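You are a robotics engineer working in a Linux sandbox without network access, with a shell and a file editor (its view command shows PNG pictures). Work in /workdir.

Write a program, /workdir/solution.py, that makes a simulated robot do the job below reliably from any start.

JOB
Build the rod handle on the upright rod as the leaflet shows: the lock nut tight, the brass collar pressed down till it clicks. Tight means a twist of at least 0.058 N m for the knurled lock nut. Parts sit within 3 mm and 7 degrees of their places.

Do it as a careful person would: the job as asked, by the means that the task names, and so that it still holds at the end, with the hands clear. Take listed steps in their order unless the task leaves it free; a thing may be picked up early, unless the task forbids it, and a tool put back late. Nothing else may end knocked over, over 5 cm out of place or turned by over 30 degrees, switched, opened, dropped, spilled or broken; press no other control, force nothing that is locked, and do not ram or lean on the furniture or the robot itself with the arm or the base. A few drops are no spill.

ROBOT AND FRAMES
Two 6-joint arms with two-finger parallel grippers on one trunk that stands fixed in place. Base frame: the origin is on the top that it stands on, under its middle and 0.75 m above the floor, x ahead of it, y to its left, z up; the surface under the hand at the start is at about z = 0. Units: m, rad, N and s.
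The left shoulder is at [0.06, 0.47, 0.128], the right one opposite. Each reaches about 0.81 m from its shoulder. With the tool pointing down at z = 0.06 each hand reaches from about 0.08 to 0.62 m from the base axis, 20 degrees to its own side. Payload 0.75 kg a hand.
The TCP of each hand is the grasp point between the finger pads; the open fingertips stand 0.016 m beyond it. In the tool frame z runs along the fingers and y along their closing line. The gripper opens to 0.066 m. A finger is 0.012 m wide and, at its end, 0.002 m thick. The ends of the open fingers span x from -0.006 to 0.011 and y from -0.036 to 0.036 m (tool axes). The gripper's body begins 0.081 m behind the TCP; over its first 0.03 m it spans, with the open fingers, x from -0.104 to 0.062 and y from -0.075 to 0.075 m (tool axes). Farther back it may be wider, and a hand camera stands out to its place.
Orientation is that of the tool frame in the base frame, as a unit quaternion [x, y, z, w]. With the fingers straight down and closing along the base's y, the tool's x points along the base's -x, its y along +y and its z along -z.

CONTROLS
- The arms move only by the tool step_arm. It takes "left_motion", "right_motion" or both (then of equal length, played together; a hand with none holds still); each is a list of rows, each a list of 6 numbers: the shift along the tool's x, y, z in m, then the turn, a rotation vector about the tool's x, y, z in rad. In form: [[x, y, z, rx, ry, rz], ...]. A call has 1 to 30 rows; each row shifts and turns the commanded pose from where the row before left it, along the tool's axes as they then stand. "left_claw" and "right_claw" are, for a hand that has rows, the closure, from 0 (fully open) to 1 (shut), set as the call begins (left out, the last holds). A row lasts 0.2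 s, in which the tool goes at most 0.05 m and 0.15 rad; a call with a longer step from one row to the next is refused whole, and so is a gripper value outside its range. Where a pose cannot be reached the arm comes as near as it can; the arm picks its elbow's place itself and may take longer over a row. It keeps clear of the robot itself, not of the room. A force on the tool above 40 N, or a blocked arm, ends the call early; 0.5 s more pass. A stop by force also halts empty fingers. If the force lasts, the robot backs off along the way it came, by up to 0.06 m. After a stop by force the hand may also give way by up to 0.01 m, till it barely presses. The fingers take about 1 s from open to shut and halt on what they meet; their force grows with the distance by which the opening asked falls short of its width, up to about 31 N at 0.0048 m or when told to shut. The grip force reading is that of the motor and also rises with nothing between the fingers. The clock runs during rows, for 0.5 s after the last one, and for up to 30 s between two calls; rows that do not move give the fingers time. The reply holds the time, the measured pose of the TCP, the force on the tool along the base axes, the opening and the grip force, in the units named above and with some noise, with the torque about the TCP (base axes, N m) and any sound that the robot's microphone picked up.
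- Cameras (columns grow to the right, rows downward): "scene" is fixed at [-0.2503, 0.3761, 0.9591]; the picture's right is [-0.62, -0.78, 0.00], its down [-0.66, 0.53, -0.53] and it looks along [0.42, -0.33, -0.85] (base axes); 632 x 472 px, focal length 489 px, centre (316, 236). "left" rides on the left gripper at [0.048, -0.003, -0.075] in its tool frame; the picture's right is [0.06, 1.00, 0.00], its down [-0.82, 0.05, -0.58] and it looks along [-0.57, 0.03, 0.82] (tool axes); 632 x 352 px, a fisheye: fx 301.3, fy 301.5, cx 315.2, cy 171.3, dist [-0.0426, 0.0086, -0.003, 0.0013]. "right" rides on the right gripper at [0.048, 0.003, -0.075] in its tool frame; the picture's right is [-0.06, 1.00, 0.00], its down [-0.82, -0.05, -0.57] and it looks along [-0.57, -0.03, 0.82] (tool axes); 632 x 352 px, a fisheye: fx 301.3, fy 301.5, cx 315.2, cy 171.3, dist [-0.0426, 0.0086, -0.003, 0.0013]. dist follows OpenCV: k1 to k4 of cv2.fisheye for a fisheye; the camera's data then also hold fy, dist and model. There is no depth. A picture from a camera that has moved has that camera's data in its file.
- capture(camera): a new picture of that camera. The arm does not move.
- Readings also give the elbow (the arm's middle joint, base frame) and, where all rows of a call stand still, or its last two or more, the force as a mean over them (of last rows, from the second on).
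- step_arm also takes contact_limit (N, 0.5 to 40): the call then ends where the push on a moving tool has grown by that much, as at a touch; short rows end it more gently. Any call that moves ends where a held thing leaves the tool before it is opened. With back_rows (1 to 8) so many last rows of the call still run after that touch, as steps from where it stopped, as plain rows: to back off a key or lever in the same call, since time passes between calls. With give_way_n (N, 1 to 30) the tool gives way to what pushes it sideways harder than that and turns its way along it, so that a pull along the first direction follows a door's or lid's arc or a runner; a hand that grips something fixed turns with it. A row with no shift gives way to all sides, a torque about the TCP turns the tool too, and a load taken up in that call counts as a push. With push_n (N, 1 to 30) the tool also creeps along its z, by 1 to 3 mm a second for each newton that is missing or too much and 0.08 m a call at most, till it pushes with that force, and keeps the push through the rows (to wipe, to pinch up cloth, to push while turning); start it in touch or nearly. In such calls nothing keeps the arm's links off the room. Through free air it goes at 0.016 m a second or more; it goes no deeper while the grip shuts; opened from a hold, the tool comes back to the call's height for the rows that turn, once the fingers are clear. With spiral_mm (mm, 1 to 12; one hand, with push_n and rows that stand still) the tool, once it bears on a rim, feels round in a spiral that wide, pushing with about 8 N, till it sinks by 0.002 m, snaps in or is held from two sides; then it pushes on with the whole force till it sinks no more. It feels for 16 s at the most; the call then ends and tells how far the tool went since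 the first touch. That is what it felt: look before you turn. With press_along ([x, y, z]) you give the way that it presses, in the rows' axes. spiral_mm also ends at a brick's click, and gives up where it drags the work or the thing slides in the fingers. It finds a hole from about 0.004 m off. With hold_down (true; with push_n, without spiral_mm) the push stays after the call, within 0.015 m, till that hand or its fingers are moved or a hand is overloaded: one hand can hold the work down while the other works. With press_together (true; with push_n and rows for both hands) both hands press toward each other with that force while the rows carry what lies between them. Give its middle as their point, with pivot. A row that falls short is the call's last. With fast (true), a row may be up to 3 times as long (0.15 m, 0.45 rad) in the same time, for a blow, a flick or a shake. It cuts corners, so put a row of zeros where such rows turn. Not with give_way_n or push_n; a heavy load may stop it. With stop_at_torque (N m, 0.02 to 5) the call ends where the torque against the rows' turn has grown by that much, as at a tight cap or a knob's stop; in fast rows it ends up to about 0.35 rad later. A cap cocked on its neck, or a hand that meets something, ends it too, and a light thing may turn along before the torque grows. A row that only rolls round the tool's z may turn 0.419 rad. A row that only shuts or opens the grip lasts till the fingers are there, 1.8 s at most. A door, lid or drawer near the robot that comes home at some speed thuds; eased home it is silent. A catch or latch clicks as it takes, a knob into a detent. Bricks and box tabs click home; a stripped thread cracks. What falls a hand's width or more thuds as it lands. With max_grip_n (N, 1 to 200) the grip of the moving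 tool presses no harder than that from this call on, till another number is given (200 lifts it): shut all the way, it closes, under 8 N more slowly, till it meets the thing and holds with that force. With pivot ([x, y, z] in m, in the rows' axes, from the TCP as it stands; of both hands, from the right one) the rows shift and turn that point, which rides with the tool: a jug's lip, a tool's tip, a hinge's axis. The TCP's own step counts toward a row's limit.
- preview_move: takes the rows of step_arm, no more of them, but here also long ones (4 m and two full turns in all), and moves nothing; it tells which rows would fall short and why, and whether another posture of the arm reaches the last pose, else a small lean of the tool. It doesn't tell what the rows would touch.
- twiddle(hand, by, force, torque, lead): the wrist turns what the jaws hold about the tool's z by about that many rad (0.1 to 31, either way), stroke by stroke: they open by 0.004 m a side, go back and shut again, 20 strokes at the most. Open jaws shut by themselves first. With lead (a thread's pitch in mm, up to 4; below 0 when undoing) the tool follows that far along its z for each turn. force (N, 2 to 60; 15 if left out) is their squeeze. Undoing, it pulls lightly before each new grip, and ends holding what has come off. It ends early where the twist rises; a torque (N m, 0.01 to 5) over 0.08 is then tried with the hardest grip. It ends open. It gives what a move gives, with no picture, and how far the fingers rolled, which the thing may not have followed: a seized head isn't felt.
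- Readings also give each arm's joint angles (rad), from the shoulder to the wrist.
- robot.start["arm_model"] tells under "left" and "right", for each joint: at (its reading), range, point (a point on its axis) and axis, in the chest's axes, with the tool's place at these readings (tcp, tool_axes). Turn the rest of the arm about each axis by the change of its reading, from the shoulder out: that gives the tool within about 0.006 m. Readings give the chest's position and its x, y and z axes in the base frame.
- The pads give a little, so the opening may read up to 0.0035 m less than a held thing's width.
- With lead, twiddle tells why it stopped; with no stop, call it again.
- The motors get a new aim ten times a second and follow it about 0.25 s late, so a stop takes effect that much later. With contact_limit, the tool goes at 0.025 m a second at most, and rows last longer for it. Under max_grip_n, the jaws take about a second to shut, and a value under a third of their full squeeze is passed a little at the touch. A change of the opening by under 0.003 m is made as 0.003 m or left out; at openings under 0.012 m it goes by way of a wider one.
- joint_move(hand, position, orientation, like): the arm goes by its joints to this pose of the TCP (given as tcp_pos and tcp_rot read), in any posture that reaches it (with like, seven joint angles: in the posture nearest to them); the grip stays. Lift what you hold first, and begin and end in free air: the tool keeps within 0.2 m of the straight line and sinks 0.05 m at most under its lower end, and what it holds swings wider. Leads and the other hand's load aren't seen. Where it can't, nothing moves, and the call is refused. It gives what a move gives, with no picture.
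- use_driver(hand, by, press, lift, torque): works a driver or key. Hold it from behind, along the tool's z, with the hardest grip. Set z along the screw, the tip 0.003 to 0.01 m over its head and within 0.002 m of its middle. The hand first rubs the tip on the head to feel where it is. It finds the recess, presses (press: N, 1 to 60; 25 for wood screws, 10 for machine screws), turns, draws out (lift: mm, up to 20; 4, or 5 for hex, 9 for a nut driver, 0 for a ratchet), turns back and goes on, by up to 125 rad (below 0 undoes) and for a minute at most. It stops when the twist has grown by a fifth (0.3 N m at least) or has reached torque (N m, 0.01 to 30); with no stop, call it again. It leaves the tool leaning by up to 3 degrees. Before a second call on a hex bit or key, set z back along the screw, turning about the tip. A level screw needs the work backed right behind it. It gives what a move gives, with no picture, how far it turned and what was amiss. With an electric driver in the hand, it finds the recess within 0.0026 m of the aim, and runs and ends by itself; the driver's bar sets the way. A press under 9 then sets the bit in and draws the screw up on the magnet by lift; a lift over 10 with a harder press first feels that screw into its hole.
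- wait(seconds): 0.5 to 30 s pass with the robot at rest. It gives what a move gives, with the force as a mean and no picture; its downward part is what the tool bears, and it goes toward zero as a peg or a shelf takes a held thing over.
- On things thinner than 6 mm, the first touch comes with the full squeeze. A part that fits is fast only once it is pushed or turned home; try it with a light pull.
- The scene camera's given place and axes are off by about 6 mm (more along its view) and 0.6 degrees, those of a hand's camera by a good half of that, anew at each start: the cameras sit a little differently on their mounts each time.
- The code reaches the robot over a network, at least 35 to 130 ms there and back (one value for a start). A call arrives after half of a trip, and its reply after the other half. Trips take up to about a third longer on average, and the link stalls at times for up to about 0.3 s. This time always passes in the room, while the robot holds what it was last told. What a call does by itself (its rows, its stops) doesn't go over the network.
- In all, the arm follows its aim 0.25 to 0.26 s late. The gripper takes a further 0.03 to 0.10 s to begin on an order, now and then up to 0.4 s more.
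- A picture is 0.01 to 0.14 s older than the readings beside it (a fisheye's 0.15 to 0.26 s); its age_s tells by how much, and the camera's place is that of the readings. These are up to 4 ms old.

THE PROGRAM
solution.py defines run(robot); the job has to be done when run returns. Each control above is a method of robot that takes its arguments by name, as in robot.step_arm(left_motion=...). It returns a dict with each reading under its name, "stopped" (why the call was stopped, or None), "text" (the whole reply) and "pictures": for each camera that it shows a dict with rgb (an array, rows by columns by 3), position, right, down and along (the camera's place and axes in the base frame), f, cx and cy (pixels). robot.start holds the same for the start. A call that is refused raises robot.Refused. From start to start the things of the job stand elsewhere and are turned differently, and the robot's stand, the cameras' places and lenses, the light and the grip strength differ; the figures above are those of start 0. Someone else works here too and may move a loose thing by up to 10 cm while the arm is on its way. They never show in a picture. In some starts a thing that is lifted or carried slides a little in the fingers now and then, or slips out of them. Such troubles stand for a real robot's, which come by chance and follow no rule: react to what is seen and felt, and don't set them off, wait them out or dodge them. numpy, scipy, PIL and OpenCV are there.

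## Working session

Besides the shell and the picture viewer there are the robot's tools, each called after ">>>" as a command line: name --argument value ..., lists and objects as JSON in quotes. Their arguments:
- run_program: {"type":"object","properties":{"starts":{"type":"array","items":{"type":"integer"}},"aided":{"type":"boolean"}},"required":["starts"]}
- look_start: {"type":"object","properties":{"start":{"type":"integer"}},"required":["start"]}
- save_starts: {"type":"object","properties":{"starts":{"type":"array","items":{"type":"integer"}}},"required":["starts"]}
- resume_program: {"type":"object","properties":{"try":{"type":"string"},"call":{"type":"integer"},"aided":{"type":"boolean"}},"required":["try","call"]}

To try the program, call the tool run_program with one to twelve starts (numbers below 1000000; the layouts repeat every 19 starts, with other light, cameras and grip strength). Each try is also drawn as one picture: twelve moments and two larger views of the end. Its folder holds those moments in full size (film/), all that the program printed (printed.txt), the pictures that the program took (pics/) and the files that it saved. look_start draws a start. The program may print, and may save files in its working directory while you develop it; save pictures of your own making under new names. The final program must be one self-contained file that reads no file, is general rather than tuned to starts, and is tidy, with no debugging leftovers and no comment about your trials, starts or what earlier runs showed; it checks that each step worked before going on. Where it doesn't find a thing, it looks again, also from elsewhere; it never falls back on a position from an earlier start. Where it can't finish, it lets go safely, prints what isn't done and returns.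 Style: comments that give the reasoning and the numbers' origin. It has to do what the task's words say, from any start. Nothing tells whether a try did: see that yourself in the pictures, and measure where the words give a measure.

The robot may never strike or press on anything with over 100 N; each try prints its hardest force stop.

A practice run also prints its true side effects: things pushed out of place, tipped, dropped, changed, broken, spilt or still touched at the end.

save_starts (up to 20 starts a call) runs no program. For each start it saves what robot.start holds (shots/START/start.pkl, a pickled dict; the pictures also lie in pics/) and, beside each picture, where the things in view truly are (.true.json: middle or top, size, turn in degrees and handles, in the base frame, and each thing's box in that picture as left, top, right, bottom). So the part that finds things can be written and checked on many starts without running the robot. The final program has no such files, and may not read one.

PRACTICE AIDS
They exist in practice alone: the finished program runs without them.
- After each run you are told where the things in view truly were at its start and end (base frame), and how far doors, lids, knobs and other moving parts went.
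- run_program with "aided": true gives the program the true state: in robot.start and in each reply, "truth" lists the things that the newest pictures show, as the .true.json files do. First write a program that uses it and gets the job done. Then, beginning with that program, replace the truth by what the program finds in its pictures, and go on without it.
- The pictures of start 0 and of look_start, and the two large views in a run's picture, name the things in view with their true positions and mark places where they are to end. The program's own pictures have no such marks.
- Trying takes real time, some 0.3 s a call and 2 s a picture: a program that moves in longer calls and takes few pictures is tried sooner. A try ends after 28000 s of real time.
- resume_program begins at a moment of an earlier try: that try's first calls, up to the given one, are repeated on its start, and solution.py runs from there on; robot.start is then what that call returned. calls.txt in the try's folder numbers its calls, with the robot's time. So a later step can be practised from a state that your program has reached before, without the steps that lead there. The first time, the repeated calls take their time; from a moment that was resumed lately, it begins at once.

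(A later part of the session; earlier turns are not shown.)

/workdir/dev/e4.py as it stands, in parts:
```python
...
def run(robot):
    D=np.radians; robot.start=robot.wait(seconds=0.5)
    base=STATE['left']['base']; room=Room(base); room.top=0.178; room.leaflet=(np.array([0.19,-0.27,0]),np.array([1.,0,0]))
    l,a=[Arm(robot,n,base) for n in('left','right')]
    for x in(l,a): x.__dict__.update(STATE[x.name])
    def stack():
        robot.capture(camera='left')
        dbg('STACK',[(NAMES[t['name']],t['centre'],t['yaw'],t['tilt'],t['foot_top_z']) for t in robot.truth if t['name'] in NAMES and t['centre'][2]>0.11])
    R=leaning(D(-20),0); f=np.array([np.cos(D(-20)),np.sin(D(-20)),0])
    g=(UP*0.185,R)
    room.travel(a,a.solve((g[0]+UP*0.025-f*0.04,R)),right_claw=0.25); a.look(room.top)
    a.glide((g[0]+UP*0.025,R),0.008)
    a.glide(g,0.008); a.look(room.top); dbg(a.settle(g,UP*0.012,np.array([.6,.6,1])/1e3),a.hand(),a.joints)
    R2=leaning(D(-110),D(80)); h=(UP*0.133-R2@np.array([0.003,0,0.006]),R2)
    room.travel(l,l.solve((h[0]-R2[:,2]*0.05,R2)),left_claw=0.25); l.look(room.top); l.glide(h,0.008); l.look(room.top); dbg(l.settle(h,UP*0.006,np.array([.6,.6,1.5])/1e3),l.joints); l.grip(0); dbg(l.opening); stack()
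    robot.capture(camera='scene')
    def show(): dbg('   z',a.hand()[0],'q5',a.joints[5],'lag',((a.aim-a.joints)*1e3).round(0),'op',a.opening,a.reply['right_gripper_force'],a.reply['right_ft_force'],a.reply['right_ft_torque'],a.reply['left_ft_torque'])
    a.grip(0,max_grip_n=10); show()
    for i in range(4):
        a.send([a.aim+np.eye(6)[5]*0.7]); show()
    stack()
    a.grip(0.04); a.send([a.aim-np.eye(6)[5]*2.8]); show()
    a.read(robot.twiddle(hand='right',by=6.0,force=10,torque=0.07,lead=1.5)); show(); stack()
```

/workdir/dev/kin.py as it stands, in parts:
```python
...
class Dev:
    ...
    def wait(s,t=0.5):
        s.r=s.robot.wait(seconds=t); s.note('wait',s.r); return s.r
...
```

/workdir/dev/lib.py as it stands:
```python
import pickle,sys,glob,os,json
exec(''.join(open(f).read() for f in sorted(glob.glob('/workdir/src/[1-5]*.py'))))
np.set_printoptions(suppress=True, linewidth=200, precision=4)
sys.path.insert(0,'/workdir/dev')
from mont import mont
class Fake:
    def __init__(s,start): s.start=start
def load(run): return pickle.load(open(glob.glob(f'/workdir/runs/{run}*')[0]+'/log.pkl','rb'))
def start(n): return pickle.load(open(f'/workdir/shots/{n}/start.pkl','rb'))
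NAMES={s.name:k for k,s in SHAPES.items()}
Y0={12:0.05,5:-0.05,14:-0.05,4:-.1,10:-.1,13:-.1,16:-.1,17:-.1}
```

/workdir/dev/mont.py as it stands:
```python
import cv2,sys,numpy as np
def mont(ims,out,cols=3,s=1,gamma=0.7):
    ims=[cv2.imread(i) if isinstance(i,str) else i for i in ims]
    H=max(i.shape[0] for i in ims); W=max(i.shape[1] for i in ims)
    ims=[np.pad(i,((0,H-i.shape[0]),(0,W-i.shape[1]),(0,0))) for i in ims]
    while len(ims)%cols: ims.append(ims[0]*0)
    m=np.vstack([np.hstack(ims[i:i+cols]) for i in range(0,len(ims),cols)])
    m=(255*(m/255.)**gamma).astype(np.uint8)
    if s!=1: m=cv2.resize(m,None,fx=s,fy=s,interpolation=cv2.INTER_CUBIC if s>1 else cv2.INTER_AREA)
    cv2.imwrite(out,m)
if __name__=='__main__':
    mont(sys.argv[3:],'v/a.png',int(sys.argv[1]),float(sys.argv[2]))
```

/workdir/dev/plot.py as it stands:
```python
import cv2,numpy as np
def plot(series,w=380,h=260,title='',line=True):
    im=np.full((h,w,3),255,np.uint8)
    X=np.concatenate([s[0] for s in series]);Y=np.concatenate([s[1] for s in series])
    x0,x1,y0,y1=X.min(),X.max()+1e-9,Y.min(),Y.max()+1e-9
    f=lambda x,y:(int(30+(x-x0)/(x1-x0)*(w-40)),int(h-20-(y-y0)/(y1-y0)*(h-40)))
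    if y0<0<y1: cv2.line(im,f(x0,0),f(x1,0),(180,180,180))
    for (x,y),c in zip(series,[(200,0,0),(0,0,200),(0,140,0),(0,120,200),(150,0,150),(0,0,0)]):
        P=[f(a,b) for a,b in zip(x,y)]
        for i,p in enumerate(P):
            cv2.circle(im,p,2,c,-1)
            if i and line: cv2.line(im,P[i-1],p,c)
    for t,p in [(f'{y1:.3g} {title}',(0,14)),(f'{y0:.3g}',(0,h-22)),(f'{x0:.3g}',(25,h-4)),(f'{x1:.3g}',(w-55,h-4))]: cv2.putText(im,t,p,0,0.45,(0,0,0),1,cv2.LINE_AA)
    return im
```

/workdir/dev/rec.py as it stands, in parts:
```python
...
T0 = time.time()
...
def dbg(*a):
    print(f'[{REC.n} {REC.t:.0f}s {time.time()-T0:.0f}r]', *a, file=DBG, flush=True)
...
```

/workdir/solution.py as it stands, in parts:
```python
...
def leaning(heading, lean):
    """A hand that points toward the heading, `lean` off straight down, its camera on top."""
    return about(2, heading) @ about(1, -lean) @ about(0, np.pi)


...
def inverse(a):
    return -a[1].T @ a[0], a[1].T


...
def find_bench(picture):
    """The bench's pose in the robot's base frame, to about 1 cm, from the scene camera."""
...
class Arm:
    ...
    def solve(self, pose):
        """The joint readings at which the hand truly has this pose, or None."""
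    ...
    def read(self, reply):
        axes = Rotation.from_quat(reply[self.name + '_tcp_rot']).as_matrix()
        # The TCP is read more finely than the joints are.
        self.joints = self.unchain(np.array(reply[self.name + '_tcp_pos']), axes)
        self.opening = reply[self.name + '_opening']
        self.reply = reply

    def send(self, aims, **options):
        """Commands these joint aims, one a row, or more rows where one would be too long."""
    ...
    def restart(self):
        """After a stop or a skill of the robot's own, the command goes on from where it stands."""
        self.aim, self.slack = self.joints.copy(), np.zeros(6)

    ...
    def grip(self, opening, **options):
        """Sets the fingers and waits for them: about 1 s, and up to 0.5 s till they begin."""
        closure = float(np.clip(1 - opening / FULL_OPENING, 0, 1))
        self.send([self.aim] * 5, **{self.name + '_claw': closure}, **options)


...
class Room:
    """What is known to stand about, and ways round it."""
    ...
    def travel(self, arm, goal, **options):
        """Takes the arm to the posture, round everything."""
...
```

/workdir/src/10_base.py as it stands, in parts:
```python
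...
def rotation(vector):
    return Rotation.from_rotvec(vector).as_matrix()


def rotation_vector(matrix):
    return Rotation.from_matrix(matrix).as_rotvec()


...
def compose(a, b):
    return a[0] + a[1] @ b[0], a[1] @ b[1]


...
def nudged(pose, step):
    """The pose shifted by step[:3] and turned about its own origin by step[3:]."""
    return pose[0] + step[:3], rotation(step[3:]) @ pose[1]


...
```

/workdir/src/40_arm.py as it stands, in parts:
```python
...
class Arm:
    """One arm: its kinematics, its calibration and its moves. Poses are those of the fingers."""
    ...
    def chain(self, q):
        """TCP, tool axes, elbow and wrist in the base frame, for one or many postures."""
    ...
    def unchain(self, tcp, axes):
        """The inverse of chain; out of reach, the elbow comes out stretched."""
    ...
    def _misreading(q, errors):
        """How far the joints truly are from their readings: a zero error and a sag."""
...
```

View /workdir/v/a.png

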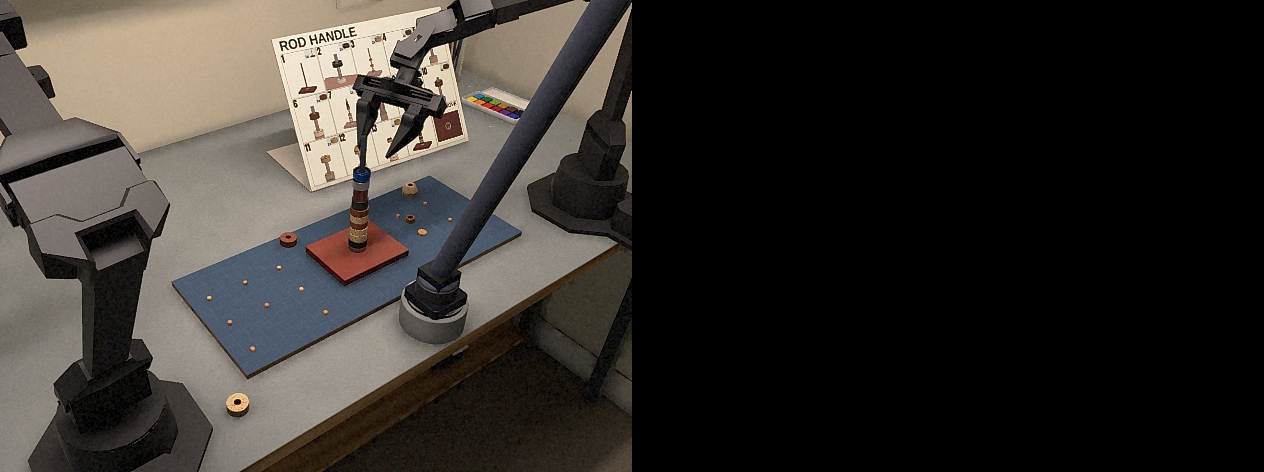

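```bash
cd /workdir && sed -i 's/D(-20)/D(290)/g; s/UP\*0.025-f\*0.04/UP*0.025+f*0.04/' dev/e4.py && cat src/[1-5]*.py dev/state7.txt dev/e4.py dev/rec.py > solution.py
```

```text
(no output)
```

>>> resume_program --try "007_start9" --call 386 --aided true

```text
start 9: the program ran to its end; ended at 490 s after 43 calls; force stops 0; side effects: rod seat is still touched; rod nut is still touched; picture: runs/010_start9/film.png
truly, at the start (base frame, m): rubber butt ring middle [0.208, 0.194, 0.016], turned -106.0 degrees; pale cork ring middle [0.151, 0.155, 0.016], turned -173.0 degrees; pale cork ring middle [0.277, 0.255, 0.016], turned -11.0 degrees; dark cork ring middle [0.034, 0.162, 0.006], turned 71.0 degrees; pale cork ring middle [0.335, 0.115, 0.006], turned 176.0 degrees; dark cork ring middle [0.088, 0.233, 0.016], turned -105.0 degrees; reel seat middle [0.285, -0.074, 0.043], turned 75.0 degrees; sliding hood middle [0.205, -0.253, 0.017], turned 115.0 degrees; dark cork ring middle [0.279, 0.077, 0.016], turned 3.0 degrees; pale cork ring middle [0.03, 0.324, 0.006], turned 59.0 degrees; cork nose cone middle [0.275, -0.208, 0.02], turned 70.0 degrees; knurled lock nut middle [0.097, -0.215, 0.016], turned -88.0 degrees; brass collar middle [0.205, -0.144, 0.015], turned -143.0 degrees; leaflet middle [0.478, -0.275, 0.133], turned -94.0 degrees; paint box middle [0.449, -0.69, 0.008], turned -175.0 degrees; art brush middle [0.644, -0.682, 0.126], turned 108.0 degrees
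truly, at the end (base frame, m): rubber butt ring middle [0.183, -0.001, 0.042], turned -63.0 degrees; pale cork ring middle [0.184, -0.002, 0.054], turned -115.0 degrees; pale cork ring middle [0.184, -0.002, 0.067], turned 0.0 degrees; dark cork ring middle [0.184, -0.002, 0.079], turned 133.0 degrees; pale cork ring middle [0.184, -0.002, 0.092], turned -163.0 degrees; dark cork ring middle [0.184, -0.001, 0.105], turned -55.0 degrees; reel seat middle [0.184, -0.002, 0.144], turned 70.0 degrees; sliding hood middle [0.184, -0.002, 0.156], turned 99.0 degrees; dark cork ring middle [0.279, 0.076, 0.016], turned 2.0 degrees; pale cork ring middle [0.03, 0.324, 0.006], turned 59.0 degrees; cork nose cone middle [0.275, -0.209, 0.02], turned 70.0 degrees; knurled lock nut middle [0.184, -0.002, 0.172], turned 171.0 degrees; brass collar middle [0.205, -0.145, 0.015], turned -143.0 degrees; rod stand middle [0.184, -0.001, 0.125], turned -90.0 degrees; rod work board middle [0.183, -0.001, 0.008], turned -90.0 degrees; leaflet middle [0.478, -0.275, 0.133], turned -94.0 degrees
```

```bash
cd /workdir && cut -c1-320 runs/010_start9/debug.txt; python3 dev/mont.py 2 1 $(ls runs/010_start9/pics/*.png | tail -4)
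```

```text
[4 403s 10r]    look right matches 319 corr [ 0.7 -0.3 -0.5] [ 0.08  0.02 -0.02]
[8 408s 16r]    look right matches 221 corr [-0.3  1.1  0. ] [-0.01 -0.06  0.12]
[16 414s 22r] False (array([ 0.0009, -0.0009,  0.1847]), array([[ 0.3397, -0.9405,  0.0026],
       [-0.9405, -0.3397, -0.0063],
       [ 0.0068, -0.0003, -1.    ]])) [ 1.3287  0.4613  1.0671 -0.0252  1.597  -0.6228]
[19 420s 29r]    look left matches 183 corr [-1.2 -0.6 -0.6] [ 0.1   0.2  -0.02]
[22 423s 34r]    look left matches 104 corr [-0.9  0.7 -0.5] [0.02 0.05 0.02]
[30 429s 40r] False [0.9892 0.3075 2.1439 1.9502 1.0107 0.6508]
[31 431s 48r] 0.0238
[32 431s 50r] STACK [('seat', [0.183, -0.001, 0.144], 71.0, 0, [0.111, 0.177]), ('hood', [0.183, 0.0, 0.156], 100.0, 0, [0.149, 0.163]), ('nut', [0.183, -0.001, 0.173], -127.0, 0, [0.168, 0.179])]
[34 434s 64r]    z [ 0.0001 -0.0015  0.1877] q5 -0.6209296496847302 lag [ -3. -27.  -4.  17.  -2.  -6.] op 0.0273 9.6 [1.0, 5.7, -1.0] [-0.13, 0.0, -0.02] [-0.06, 0.13, 0.05]
[35 436s 73r]    z [-0.0008 -0.0013  0.1879] q5 0.07072837241790815 lag [ -3. -28.  -2.  14.  -5.   2.] op 0.0273 10.0 [-0.4, -0.8, -0.3] [0.22, 0.0, -0.01] [0.02, 0.11, 0.11]
[36 437s 81r]    z [-0.0017 -0.0008  0.188 ] q5 0.7669905553282115 lag [ -5. -27.  -4.  15.  -2.   6.] op 0.0273 10.1 [0.5, 5.5, -0.1] [-0.16, 0.1, 0.03] [0.04, 0.08, 0.07]
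[37 439s 90r]    z [-0.0017  0.0003  0.188 ] q5 1.467046147135844 lag [ -5. -30.   1.  14.  -4.   6.] op 0.0273 9.8 [1.4, 8.4, 0.0] [-0.28, 0.01, 0.02] [0.01, 0.08, -0.07]
[38 440s 97r]    z [-0.0011  0.0013  0.1879] q5 2.170909811313316 lag [ -6. -28.  -3.  17.   4.   2.] op 0.0273 9.8 [4.7, 20.0, 5.4] [-0.29, 0.22, 0.02] [-0.02, 0.08, 0.05]
[39 440s 99r] STACK [('seat', [0.183, -0.001, 0.144], 71.0, 0, [0.111, 0.177]), ('hood', [0.184, -0.001, 0.156], 99.0, 0, [0.149, 0.163]), ('nut', [0.183, -0.001, 0.173], 74.0, 0, [0.167, 0.179])]
[41 447s 128r]    z [-0.0006 -0.0018  0.1883] q5 -0.6180387832077192 lag [ -4. -26.  -5.  17.  -3.  -9.] op 0.0403 0.0 [2.0, 3.9, -0.5] [-0.17, 0.11, -0.02] [0.04, 0.01, 0.03]
[42 490s 297r]    >> twiddle ['fingers rolled: 4.608', 'strokes: 6', 'stopped: the arm has no room for the strokes']
[42 490s 297r]    z [ 0.0004 -0.0004  0.1894] q5 2.886699481974073 lag [   -1.   -27.     1.    13.    -5. -3514.] op 0.0272 8.6 [1.3, 3.5, 3.2] [-0.24, 0.19, -0.02] [0.01, 0.0, -0.05]
[43 490s 299r] STACK [('seat', [0.184, -0.002, 0.144], 70.0, 0, [0.111, 0.177]), ('hood', [0.184, -0.002, 0.156], 99.0, 0, [0.149, 0.163]), ('nut', [0.184, -0.002, 0.172], 171.0, 0, [0.166, 0.177])]
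```

View /workdir/v/a.png

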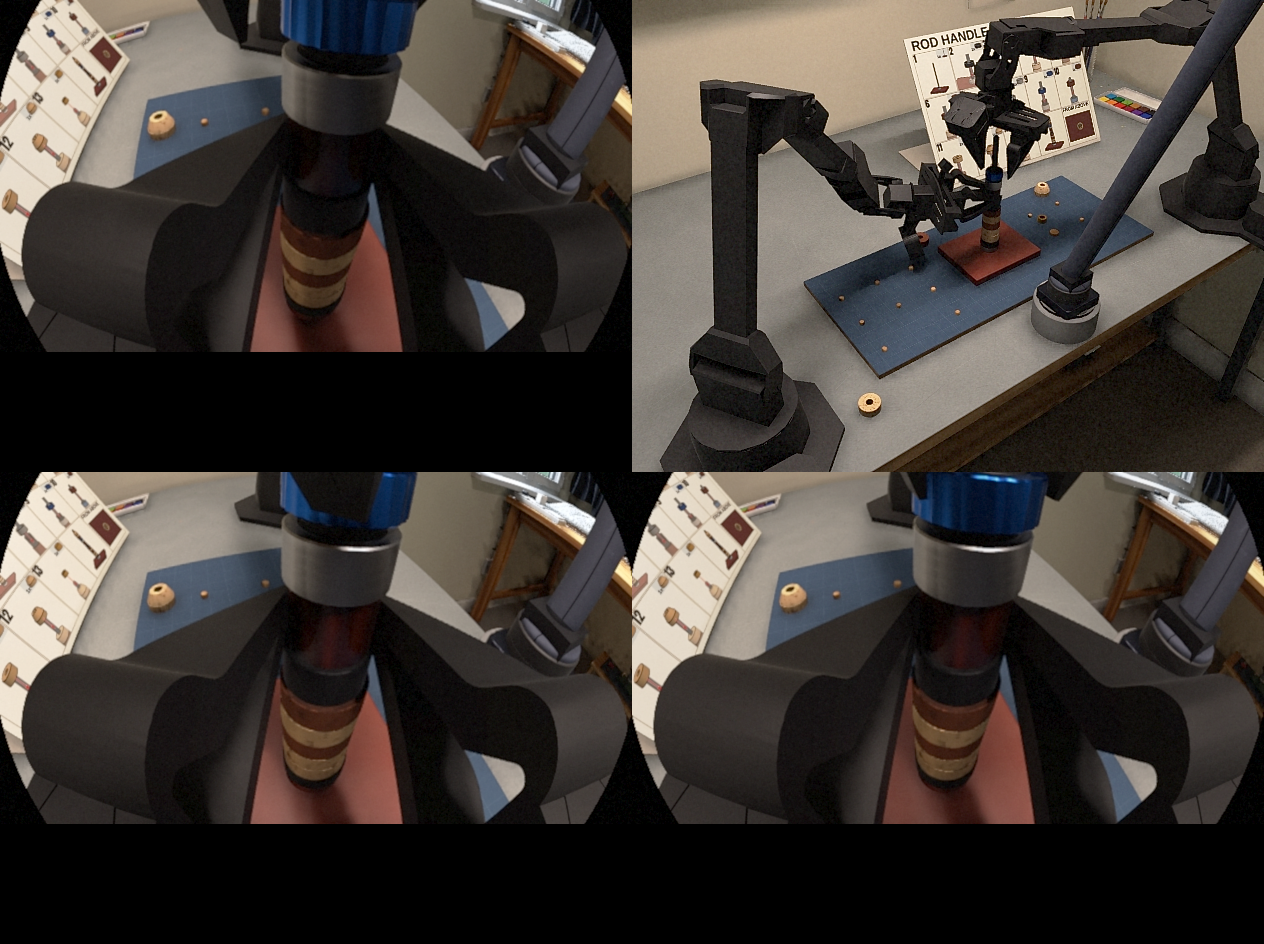

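```bash
cd /workdir && python3 - <<'E'
s=open('dev/e4.py').read()
s=s[:s.index("    a.grip(0,max_grip_n=10); show()")]
s+='''    def roll(by,per=0.4,**o):
        n=int(np.ceil(abs(by)/per)); a.read(robot.step_arm(right_motion=[[0,0,0,0,0,by/n]]*n,**o)); a.aim=a.aim+np.eye(6)[5]*by
    for k in range(12):
        a.grip(0,max_grip_n=10); q=a.joints[5]
        roll(3.0,0.2,stop_at_torque=0.07); show(); stack()
        if a.reply['stopped']: break
        a.grip(0.038); roll(-3.0)
    dbg('turned',a.joints[5]-q)
    for i in range(3): a.read(robot.wait(seconds=1)); show()
    dbg(a.reply['text'])
    a.restart()
    for i in range(14):
        roll(0.08); show()
    stack()
    a.grip(0,max_grip_n=200)
    for i in range(8):
        roll(0.1); show()
    stack()
'''
open('dev/e4.py','w').write(s)
E
cat src/[1-5]*.py dev/state7.txt dev/e4.py dev/rec.py > solution.py
```

```text
(no output)
```

>>> resume_program --try "007_start9" --call 386 --aided true

```text
start 9: the program ran to its end; ended at 530 s after 86 calls; force stops 0; side effects: rod stand is still touched; rod seat is still touched; rod nut is still touched; picture: runs/011_start9/film.png
truly, at the start (base frame, m): rubber butt ring middle [0.208, 0.194, 0.016], turned -106.0 degrees; pale cork ring middle [0.151, 0.155, 0.016], turned -173.0 degrees; pale cork ring middle [0.277, 0.255, 0.016], turned -11.0 degrees; dark cork ring middle [0.034, 0.162, 0.006], turned 71.0 degrees; pale cork ring middle [0.335, 0.115, 0.006], turned 176.0 degrees; dark cork ring middle [0.088, 0.233, 0.016], turned -105.0 degrees; reel seat middle [0.285, -0.074, 0.043], turned 75.0 degrees; sliding hood middle [0.205, -0.253, 0.017], turned 115.0 degrees; dark cork ring middle [0.279, 0.077, 0.016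], turned 3.0 degrees; pale cork ring middle [0.03, 0.324, 0.006], turned 59.0 degrees; cork nose cone middle [0.275, -0.208, 0.02], turned 70.0 degrees; knurled lock nut middle [0.097, -0.215, 0.016], turned -88.0 degrees; brass collar middle [0.205, -0.144, 0.015], turned -143.0 degrees; leaflet middle [0.478, -0.275, 0.133], turned -94.0 degrees; paint box middle [0.449, -0.69, 0.008], turned -175.0 degrees; art brush middle [0.644, -0.682, 0.126], turned 108.0 degrees
truly, at the end (base frame, m): rubber butt ring middle [0.184, 0.001, 0.043], turned -64.0 degrees; pale cork ring middle [0.185, 0.001, 0.055], turned -117.0 degrees; pale cork ring middle [0.185, 0.001, 0.068], turned -2.0 degrees; dark cork ring middle [0.185, 0.0, 0.081], turned 131.0 degrees; pale cork ring middle [0.185, 0.0, 0.093], turned -164.0 degrees; dark cork ring middle [0.185, 0.0, 0.106], turned -56.0 degrees; reel seat middle [0.185, 0.0, 0.151], turned 67.0 degrees; sliding hood middle [0.185, -0.001, 0.162], turned 95.0 degrees; dark cork ring middle [0.279, 0.078, 0.016], turned 2.0 degrees; pale cork ring middle [0.03, 0.324, 0.006], turned 59.0 degrees; cork nose cone middle [0.275, -0.207, 0.02], turned 70.0 degrees; knurled lock nut middle [0.185, -0.001, 0.175], turned -149.0 degrees; brass collar middle [0.205, -0.143, 0.015], turned -143.0 degrees; rod stand middle [0.185, 0.0, 0.126], turned -91.0 degrees; rod work board middle [0.183, 0.001, 0.008], turned -90.0 degrees; leaflet middle [0.478, -0.275, 0.133], turned -94.0 degrees
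```

```bash
cd /workdir && cut -c1-260 runs/011_start9/debug.txt | grep -v '^left\|^chest\|^right_[tjeo]' | sed 's/\(q5 -\?[0-9]\.[0-9][0-9][0-9]\)[0-9]*/\1/; s/STACK.*hood/hood/' | tail -n +9
```

```text
[23 425s 43r] 0.0248
[24 425s 45r] hood', [0.183, 0.001, 0.156], 99.0, 0, [0.149, 0.163]), ('nut', [0.183, 0.0, 0.173], -127.0, 0, [0.168, 0.179])]
[27 434s 93r]    z [-0.0014  0.0023  0.1868] q5 2.369 lag [-11. -26.  -9.  15.  17.   3.] op 0.0271 8.7 [-1.3, 1.8, -0.9] [0.31, -0.02, 0.05] [-0.07, 0.13, 0.1]
[28 434s 96r] hood', [0.183, 0.0, 0.158], 99.0, 1, [0.151, 0.165]), ('nut', [0.183, 0.0, 0.174], 64.0, 1, [0.168, 0.18])]
[32 446s 163r]    z [-0.0017  0.0028  0.188 ] q5 2.362 lag [-10. -25.  -7.  10.  17.   9.] op 0.0267 9.8 [0.4, 6.9, 0.8] [0.14, 0.11, 0.05] [-0.04, 0.07, -0.01]
[33 446s 166r] hood', [0.183, 0.0, 0.159], 99.0, 1, [0.152, 0.166]), ('nut', [0.183, 0.0, 0.175], -108.0, 1, [0.169, 0.181])]
[37 458s 235r]    z [-0.0016  0.0024  0.1891] q5 2.364 lag [-10. -23.  -5.  10.  14.   7.] op 0.0267 8.8 [-0.9, 3.5, -0.1] [0.0, -0.04, 0.03] [-0.04, 0.01, -0.1]
[38 458s 238r] hood', [0.183, 0.0, 0.16], 99.0, 1, [0.153, 0.168]), ('nut', [0.183, 0.0, 0.175], 72.0, 1, [0.169, 0.181])]
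[42 471s 302r]    z [-0.0014  0.0017  0.1897] q5 2.368 lag [ -9. -21.  -7.  10.  14.   3.] op 0.0267 8.1 [-3.3, -4.6, -3.2] [0.45, 0.04, 0.03] [0.03, -0.03, -0.02]
[43 471s 305r] hood', [0.183, 0.0, 0.161], 99.0, 1, [0.154, 0.168]), ('nut', [0.183, 0.0, 0.175], -108.0, 1, [0.169, 0.181])]
[47 484s 371r]    z [-0.0016  0.002   0.1904] q5 2.360 lag [ -9. -22.  -3.  10.  11.  12.] op 0.0267 8.6 [-4.1, -10.0, -7.1] [0.48, 0.04, 0.05] [0.08, -0.04, 0.01]
[48 484s 374r] hood', [0.183, 0.0, 0.162], 99.0, 1, [0.154, 0.169]), ('nut', [0.183, 0.0, 0.175], 73.0, 1, [0.169, 0.181])]
[52 496s 441r]    z [-0.0016  0.0019  0.1909] q5 2.369 lag [-10. -20.  -5.  11.  12.   3.] op 0.0266 8.4 [-0.5, 11.5, 2.4] [-0.25, 0.06, 0.03] [-0.11, 0.07, 0.06]
[53 496s 444r] hood', [0.183, 0.0, 0.162], 99.0, 1, [0.155, 0.169]), ('nut', [0.182, 0.0, 0.175], -108.0, 1, [0.169, 0.18])]
[57 504s 482r]    >> step_arm ['stopped in row 3 (right hand): the torque grew by the amount asked; the commanded pose is now the measured one']
[57 504s 482r]    z [-0.0008 -0.0029  0.19  ] q5 -0.220 lag [  -7.  -19.  -10.   13.   -1. 2592.] op 0.0265 8.3 [0.5, 2.2, 2.3] [-0.01, 0.02, -0.09] [-0.29, 0.06, -0.02]
[58 504s 484r] hood', [0.183, 0.001, 0.162], 99.0, 0, [0.155, 0.169]), ('nut', [0.183, 0.001, 0.174], -128.0, 0, [0.169, 0.18])]
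[58 504s 484r] turned 0.40730784410605647
[59 506s 492r]    z [-0.0007 -0.0029  0.19  ] q5 -0.226 lag [  -6.  -19.  -10.   13.   -1. 2598.] op 0.0265 7.7 [0.4, 0.9, 2.1] [-0.23, 0.02, -0.06] [-0.21, 0.14, -0.03]
[60 507s 500r]    z [-0.0007 -0.0029  0.1899] q5 -0.226 lag [  -6.  -19.  -11.   13.   -0. 2598.] op 0.0265 8.0 [-0.8, 0.7, 1.9] [-0.22, 0.01, -0.07] [-0.21, 0.12, 0.0]
[61 509s 506r]    z [-0.0007 -0.0029  0.1899] q5 -0.226 lag [  -6.  -19.  -11.   13.   -0. 2598.] op 0.0265 8.0 [-0.6, 0.5, 1.7] [-0.21, 0.02, -0.05] [-0.16, 0.14, -0.02]
[61 509s 506r] time: 508.7
right_ft_force: [-0.6, 0.5, 1.7]
right_mean force: [-0.36, 0.69, 1.42]
right_ft_torque: [-0.21, 0.02, -0.05]
right_gripper_force: 8.0
[62 510s 512r]    z [-0.0013 -0.0035  0.1898] q5 -0.153 lag [-2. -1.  1.  3. -5.  7.] op 0.0259 8.7 [-1.8, -8.5, 0.0] [0.26, 0.04, 0.09] [-0.15, 0.04, -0.02]
[63 511s 516r]    z [-0.0019 -0.0039  0.1898] q5 -0.084 lag [-2. -1.  1. -0. -8. 18.] op 0.0257 8.3 [-3.5, -13.1, -0.3] [0.23, -0.14, 0.11] [-0.14, 0.06, 0.01]
[64 512s 520r]    z [-0.0023 -0.0037  0.1895] q5 -0.005 lag [-2. -1.  0. -1. -6. 19.] op 0.0259 8.7 [0.8, 10.4, 9.7] [-0.46, 0.05, 0.14] [-0.27, 0.12, -0.2]
[65 512s 524r]    z [-0.0028 -0.0036  0.1894] q5 0.073 lag [-4. -0. -1.  1. -5. 20.] op 0.0259 8.7 [1.3, 6.6, 5.2] [-0.31, -0.03, 0.18] [-0.16, 0.07, -0.11]
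[66 513s 527r]    z [-0.0033 -0.0036  0.1893] q5 0.154 lag [-4.  1. -3. -2. -3. 19.] op 0.026 9.4 [-1.3, -0.3, 2.8] [-0.2, -0.08, 0.18] [-0.14, 0.04, -0.21]
[67 514s 531r]    z [-0.0037 -0.0034  0.1892] q5 0.231 lag [-5.  0. -3. -2. -4. 22.] op 0.0263 9.9 [-1.1, 0.9, 3.3] [-0.17, -0.04, 0.19] [-0.12, 0.08, -0.17]
[68 515s 536r]    z [-0.0041 -0.0031  0.1893] q5 0.324 lag [-6. -0. -2. -2. -4.  9.] op 0.0266 10.6 [-1.6, 1.7, 1.9] [-0.43, 0.0, 0.07] [-0.1, 0.06, -0.21]
[69 516s 540r]    z [-0.0041 -0.0023  0.1893] q5 0.404 lag [-6.  1. -3. -1.  2.  9.] op 0.0263 10.5 [-5.0, -12.1, -0.6] [0.2, -0.05, 0.05] [-0.09, -0.03, -0.06]
[70 516s 544r]    z [-0.0049 -0.0026  0.1894] q5 0.483 lag [-7.  0. -2. -3. -2. 10.] op 0.0256 7.8 [-2.0, 1.0, 1.7] [-0.2, 0.02, 0.05] [-0.1, 0.04, -0.19]
[71 517s 548r]    z [-0.0054 -0.0024  0.1894] q5 0.562 lag [-8. -1.  1. -4. -5. 12.] op 0.0252 8.9 [-2.2, 2.4, 2.6] [-0.15, 0.04, 0.12] [-0.08, 0.07, -0.15]
[72 518s 552r]    z [-0.0061 -0.0025  0.1893] q5 0.642 lag [-9. -1. -1. -3. -5. 11.] op 0.0251 8.3 [-1.9, 6.0, 4.9] [-0.27, -0.01, 0.12] [-0.12, 0.09, -0.17]
[73 519s 556r]    z [-0.0066 -0.0024  0.1893] q5 0.713 lag [-10.  -1.  -1.  -5.  -5.  20.] op 0.0252 9.0 [-4.0, -4.4, 0.5] [0.02, -0.08, 0.23] [-0.04, 0.03, -0.17]
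[74 520s 560r]    z [-0.0074 -0.002   0.1892] q5 0.801 lag [-11.  -1.  -1.  -7.  -4.  12.] op 0.0248 7.6 [-1.4, 10.3, 6.9] [-0.33, 0.02, 0.09] [-0.13, 0.12, -0.12]
[75 520s 564r]    z [-0.0082 -0.0017  0.1892] q5 0.881 lag [-11.   1.  -3.  -9.  -1.  13.] op 0.0243 8.7 [-3.7, 0.6, 0.7] [-0.41, 0.04, 0.11] [-0.03, 0.04, -0.21]
[76 520s 567r] hood', [0.183, 0.001, 0.161], 98.0, 0, [0.154, 0.168]), ('nut', [0.183, 0.001, 0.174], -141.0, 0, [0.168, 0.179])]
[78 523s 576r]    z [-0.0096 -0.0012  0.1893] q5 0.980 lag [-14.  -1.   0. -10.  -4.  14.] op 0.0226 21.0 [-3.3, 4.3, 3.1] [-0.35, 0.06, 0.17] [-0.03, 0.07, -0.22]
[79 524s 582r]    z [-0.0108 -0.001   0.1893] q5 1.080 lag [-16.   2.  -5. -12.   0.  13.] op 0.0215 23.1 [-5.5, -3.3, 0.5] [-0.03, 0.1, 0.12] [0.0, 0.03, -0.04]
[80 525s 586r]    z [-0.0112 -0.0005  0.1894] q5 1.162 lag [-17.  -0.  -1. -11.  -1.  31.] op 0.0212 22.9 [-4.6, -4.7, -0.9] [-0.24, 0.18, 0.36] [0.11, 0.0, -0.2]
[81 526s 591r]    z [-0.0117  0.0003  0.1893] q5 1.260 lag [-18.  -0.  -2. -11.   3.  33.] op 0.0212 22.7 [-7.4, -14.6, -6.0] [0.24, -0.11, 0.41] [0.27, -0.12, -0.23]
[82 527s 598r]    z [-0.0139  0.0016  0.191 ] q5 1.385 lag [-19.   1.   2. -21.   3.   8.] op 0.0136 25.3 [-8.6, -3.7, 0.3] [0.19, -0.04, 0.07] [-0.06, 0.08, 0.04]
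[83 528s 605r]    z [-0.0162  0.0032  0.1917] q5 1.478 lag [-24.  -0.   7. -24.   3.  16.] op 0.0019 24.6 [-6.9, 3.0, 0.7] [-0.41, 0.33, 0.27] [0.12, -0.06, -0.25]
[84 529s 610r]    z [-0.0158  0.0043  0.1918] q5 1.570 lag [-24.  -0.   6. -23.   9.  23.] op 0.0011 25.4 [-6.2, 5.2, 1.8] [-0.47, 0.1, 0.23] [-0.08, -0.04, -0.21]
[85 530s 615r]    z [-0.0155  0.0051  0.192 ] q5 1.663 lag [-24.  -0.   7. -21.  13.  30.] op 0.0009 25.1 [-4.6, 11.0, 3.5] [-0.71, -0.05, 0.31] [-0.11, -0.03, -0.19]
[86 530s 617r] hood', [0.185, -0.001, 0.162], 95.0, 1, [0.155, 0.17]), ('nut', [0.185, -0.001, 0.175], -149.0, 1, [0.169, 0.181])]
```

```bash
cd /workdir && ls shots/3 shots/3/pics && python3 dev/mont.py 4 0.6 $(for i in $(seq 0 18); do echo shots/$i/pics/*left.png; done)
```

```text
shots/3:
pics
start.pkl

shots/3/pics:
000_left.json
000_left.png
000_left.true.json
000_right.json
000_right.png
000_right.true.json
000_scene.json
000_scene.png
000_scene.true.json
```

View /workdir/v/a.png

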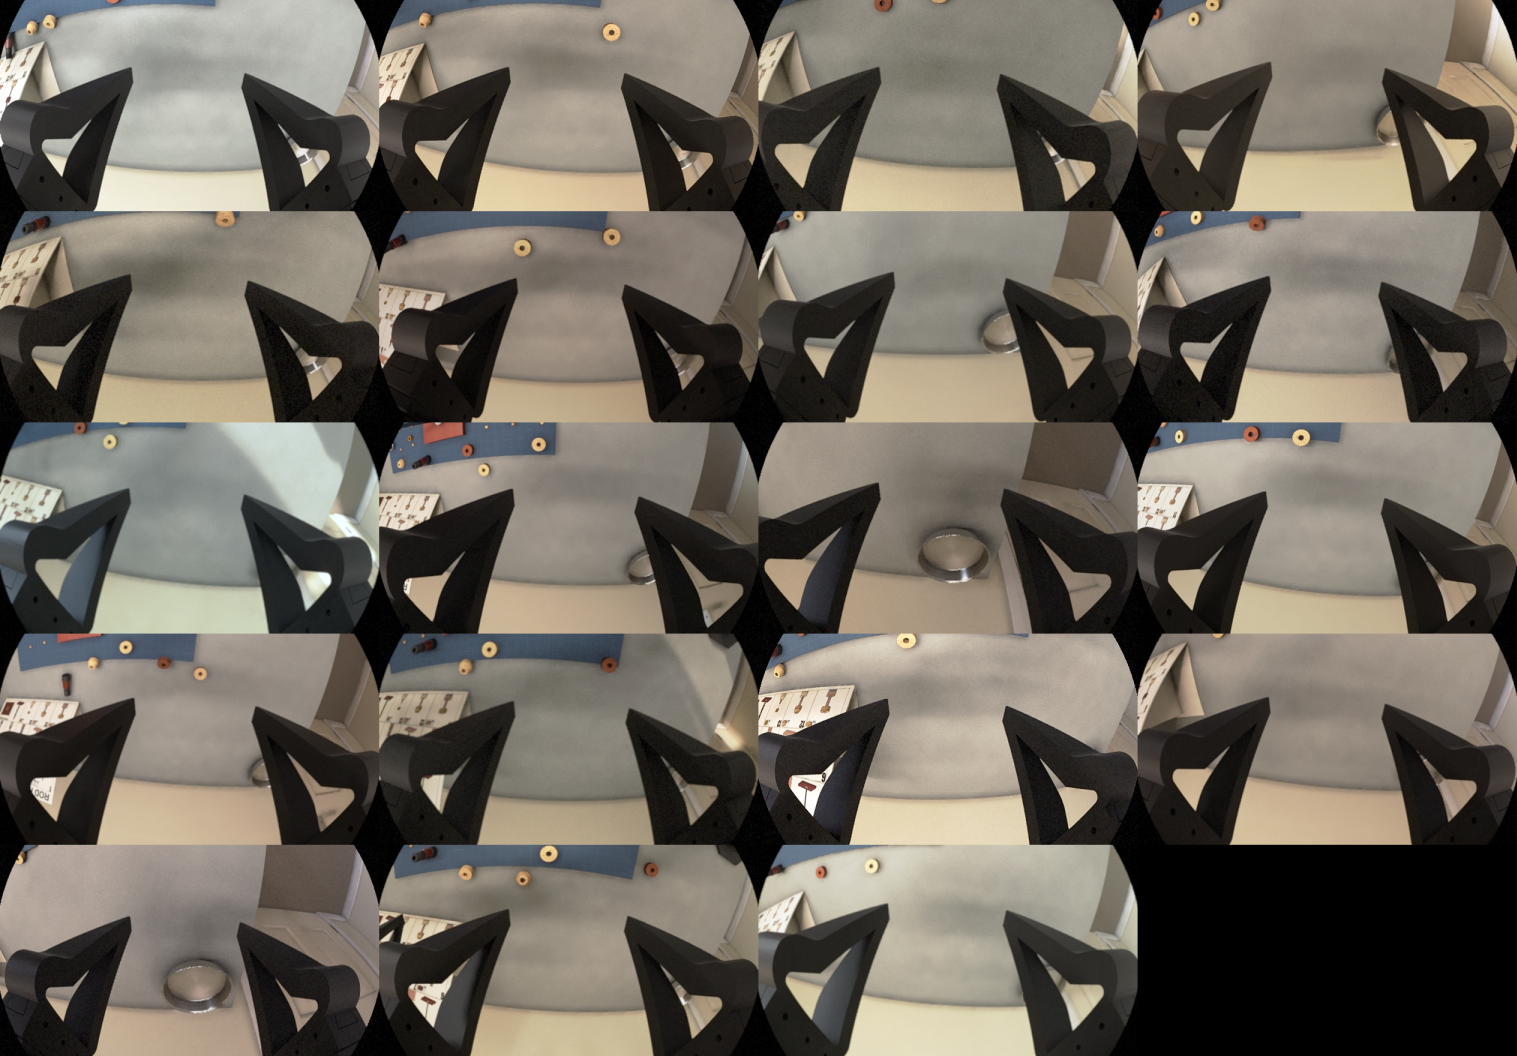

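```bash
cd /workdir && cat > dev/a7.py <<'E'
exec(open('dev/lib.py').read())
from plot import plot
L=load('007'); st=start(9); ims=[]
for name in('left','right'):
    a=Arm(Fake(st),name,(np.zeros(3),np.eye(3))); T0=a.chain(a.aim)[:2]; T=(np.zeros(3),np.eye(3)); D=[]
    for e in L:
        if e['call']=='step_arm' and name+'_motion' in e['kw']:
            for r in e['kw'][name+'_motion']: T=compose(T,(np.array(r[:3]),rotation(r[3:])))
            a.read(e['r']); p,R=a.chain(a.joints)[:2]; P,RR=a.chain(a.joints+np.eye(6)*1e-6)[:2]
            J=np.c_[P-p,rotation_vector(RR@R.T)]/1e-6
            D.append((T,a.joints,J@np.r_[e['r'][name+'_ft_force'],e['r'][name+'_ft_torque']]))
    Q=np.array([d[1] for d in D]); tau=np.array([d[2] for d in D]); ov=Arm._misreading(Q,np.r_[np.zeros(6),np.ones(6)])
    def lag(x): return np.array([a.unchain(*compose(nudged(T0,x[:6]),d[0])) for d in D])-Q
    def res(x): return ((lag(x)+tau*x[6:12]-ov*x[12:18])*1e3).ravel()
    x=least_squares(res,np.zeros(18),loss='soft_l1',f_scale=2,x_scale=0.01).x
    print(name,(x*1e3).round(1).reshape(3,6),1/x[6:12],res(x).reshape(-1,6).std(0))
    if name=='left':
        for j in range(6): ims.append(plot([(lag(x)[:,j]*1e3,-tau[:,j])],title=f'{name} {j}',line=False))
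mont(ims,'v/a.png',3,1,1)
E
python3 dev/a7.py
```

```text
left [[ -0.1  -0.3   3.7  -5.8  -7.8  -1.3]
 [  0.8   3.2   2.7   4.7   1.3  59. ]
 [558.9 -19.4 -21.8 -51.1  -5.3   0. ]] [1285.091   309.0314  373.8097  212.7048  795.8258   16.9453] [ 4.418  10.7593  5.3845  7.2591  7.7989  7.6141]
right [[  2.5   1.4   5.6  -2.9 -16.8   1.6]
 [ -0.7   5.8   2.4  -0.1   0.8  42.8]
 [559.8 -14.6 -40.8 -25.3  -4.1   0. ]] [-1484.8725   171.4611   412.3827 -6678.2243  1190.8126    23.3678] [ 4.1481 11.4734  4.9662  4.2335  5.223   5.3861]
```

View /workdir/v/a.png

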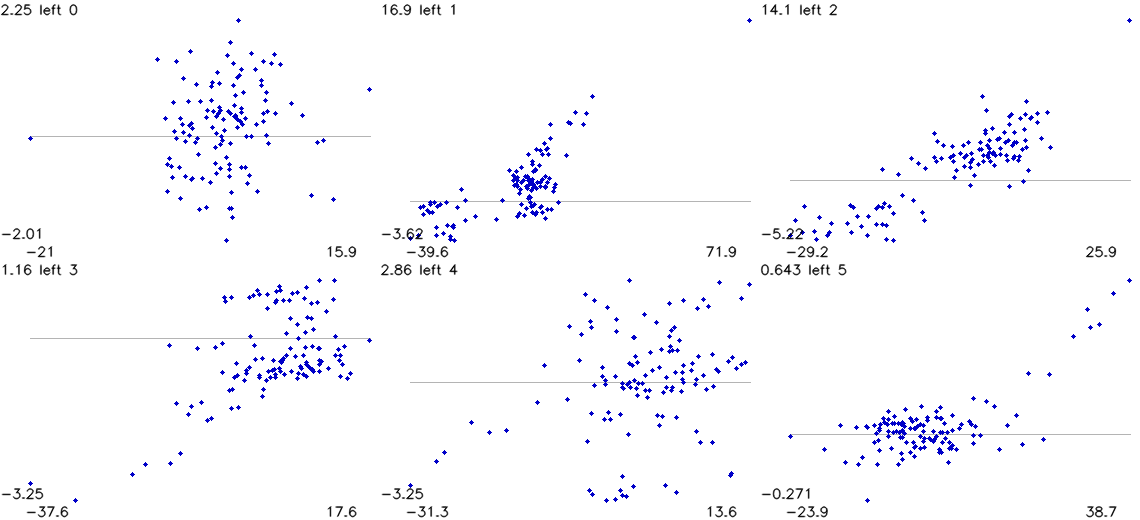

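```bash
cd /workdir && cat > dev/e5.py <<'E'
def run(robot):
    D=np.radians
    base=inverse(find_bench(robot.start['pictures']['scene'])); room=Room(base); a=Arm(robot,'left',base); b=Arm(robot,'right',base)
    room.travel(b,b.solve((np.array([0.08,-0.47,0.3]),leaning(np.pi,0))))
    room.travel(a,a.solve((np.array([0,0.03,0.29]),leaning(D(-110),D(45)))))
    def step(d,n,tag):
        q=a.joints; a.send([a.aim+np.array(d)/1e3]*n); dbg(tag,d,n,'moved',((a.joints-q)*1e3).round(1),'lag',((a.aim-a.joints)*1e3).round(1))
    def wait():
        q=a.joints; a.read(robot.wait(seconds=1)); dbg('wait','moved',((a.joints-q)*1e3).round(1),'lag',((a.aim-a.joints)*1e3).round(1))
    Z=np.zeros(6); E=np.eye(6)
    wait(); wait(); step(Z,1,''); step(Z,1,''); step(Z,5,''); step(Z,5,'')
    for j in (4,3,0):
        for s in (1,-1):
            for i in range(8): step(E[j]*2*s,1,'')
    for s in (1,-1):
        for i in range(6): step(E[4]*2*s,4,'')
    for i in range(3):
        step(E[5]*100,1,''); wait(); step(Z,1,''); step(Z,5,'')
E
cat src/[1-5]*.py dev/e5.py dev/rec.py > solution.py
```

```text
(no output)
```

>>> run_program --starts '[9]' --aided true

```text
start 9: the program ran to its end; ended at 82 s after 80 calls; force stops 0; side effects: none; picture: runs/012_start9/film.png
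truly, at the start (base frame, m): rubber butt ring middle [0.208, 0.194, 0.016], turned -106.0 degrees; pale cork ring middle [0.151, 0.155, 0.016], turned -173.0 degrees; pale cork ring middle [0.277, 0.255, 0.016], turned -11.0 degrees; dark cork ring middle [0.034, 0.162, 0.006], turned 71.0 degrees; pale cork ring middle [0.335, 0.115, 0.006], turned 176.0 degrees; dark cork ring middle [0.088, 0.233, 0.016], turned -105.0 degrees; reel seat middle [0.285, -0.074, 0.043], turned 75.0 degrees; sliding hood middle [0.205, -0.253, 0.017], turned 115.0 degrees; dark cork ring middle [0.279, 0.077, 0.016], turned 3.0 degrees; pale cork ring middle [0.03, 0.324, 0.006], turned 59.0 degrees; cork nose cone middle [0.275, -0.208, 0.02], turned 70.0 degrees; knurled lock nut middle [0.097, -0.215, 0.016], turned -88.0 degrees; brass collar middle [0.205, -0.144, 0.015], turned -143.0 degrees; leaflet middle [0.478, -0.275, 0.133], turned -94.0 degrees; paint box middle [0.449, -0.69, 0.008], turned -175.0 degrees; art brush middle [0.644, -0.682, 0.126], turned 108.0 degrees
truly, at the end (base frame, m): rubber butt ring middle [0.208, 0.194, 0.016], turned -106.0 degrees; pale cork ring middle [0.151, 0.155, 0.016], turned -173.0 degrees; pale cork ring middle [0.277, 0.255, 0.016], turned -11.0 degrees; dark cork ring middle [0.034, 0.162, 0.006], turned 71.0 degrees; pale cork ring middle [0.335, 0.115, 0.006], turned 176.0 degrees; dark cork ring middle [0.088, 0.233, 0.016], turned -105.0 degrees; reel seat middle [0.285, -0.074, 0.043], turned 75.0 degrees; sliding hood middle [0.205, -0.253, 0.017], turned 115.0 degrees; dark cork ring middle [0.279, 0.077, 0.016], turned 3.0 degrees; pale cork ring middle [0.03, 0.324, 0.006], turned 59.0 degrees; cork nose cone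 middle [0.275, -0.208, 0.02], turned 70.0 degrees; knurled lock nut middle [0.097, -0.215, 0.016], turned -88.0 degrees; brass collar middle [0.205, -0.144, 0.015], turned -143.0 degrees; rod stand middle [0.183, 0.0, 0.125], turned -90.0 degrees; rod work board middle [0.183, 0.0, 0.008], turned -90.0 degrees; leaflet middle [0.478, -0.275, 0.133], turned -94.0 degrees
```

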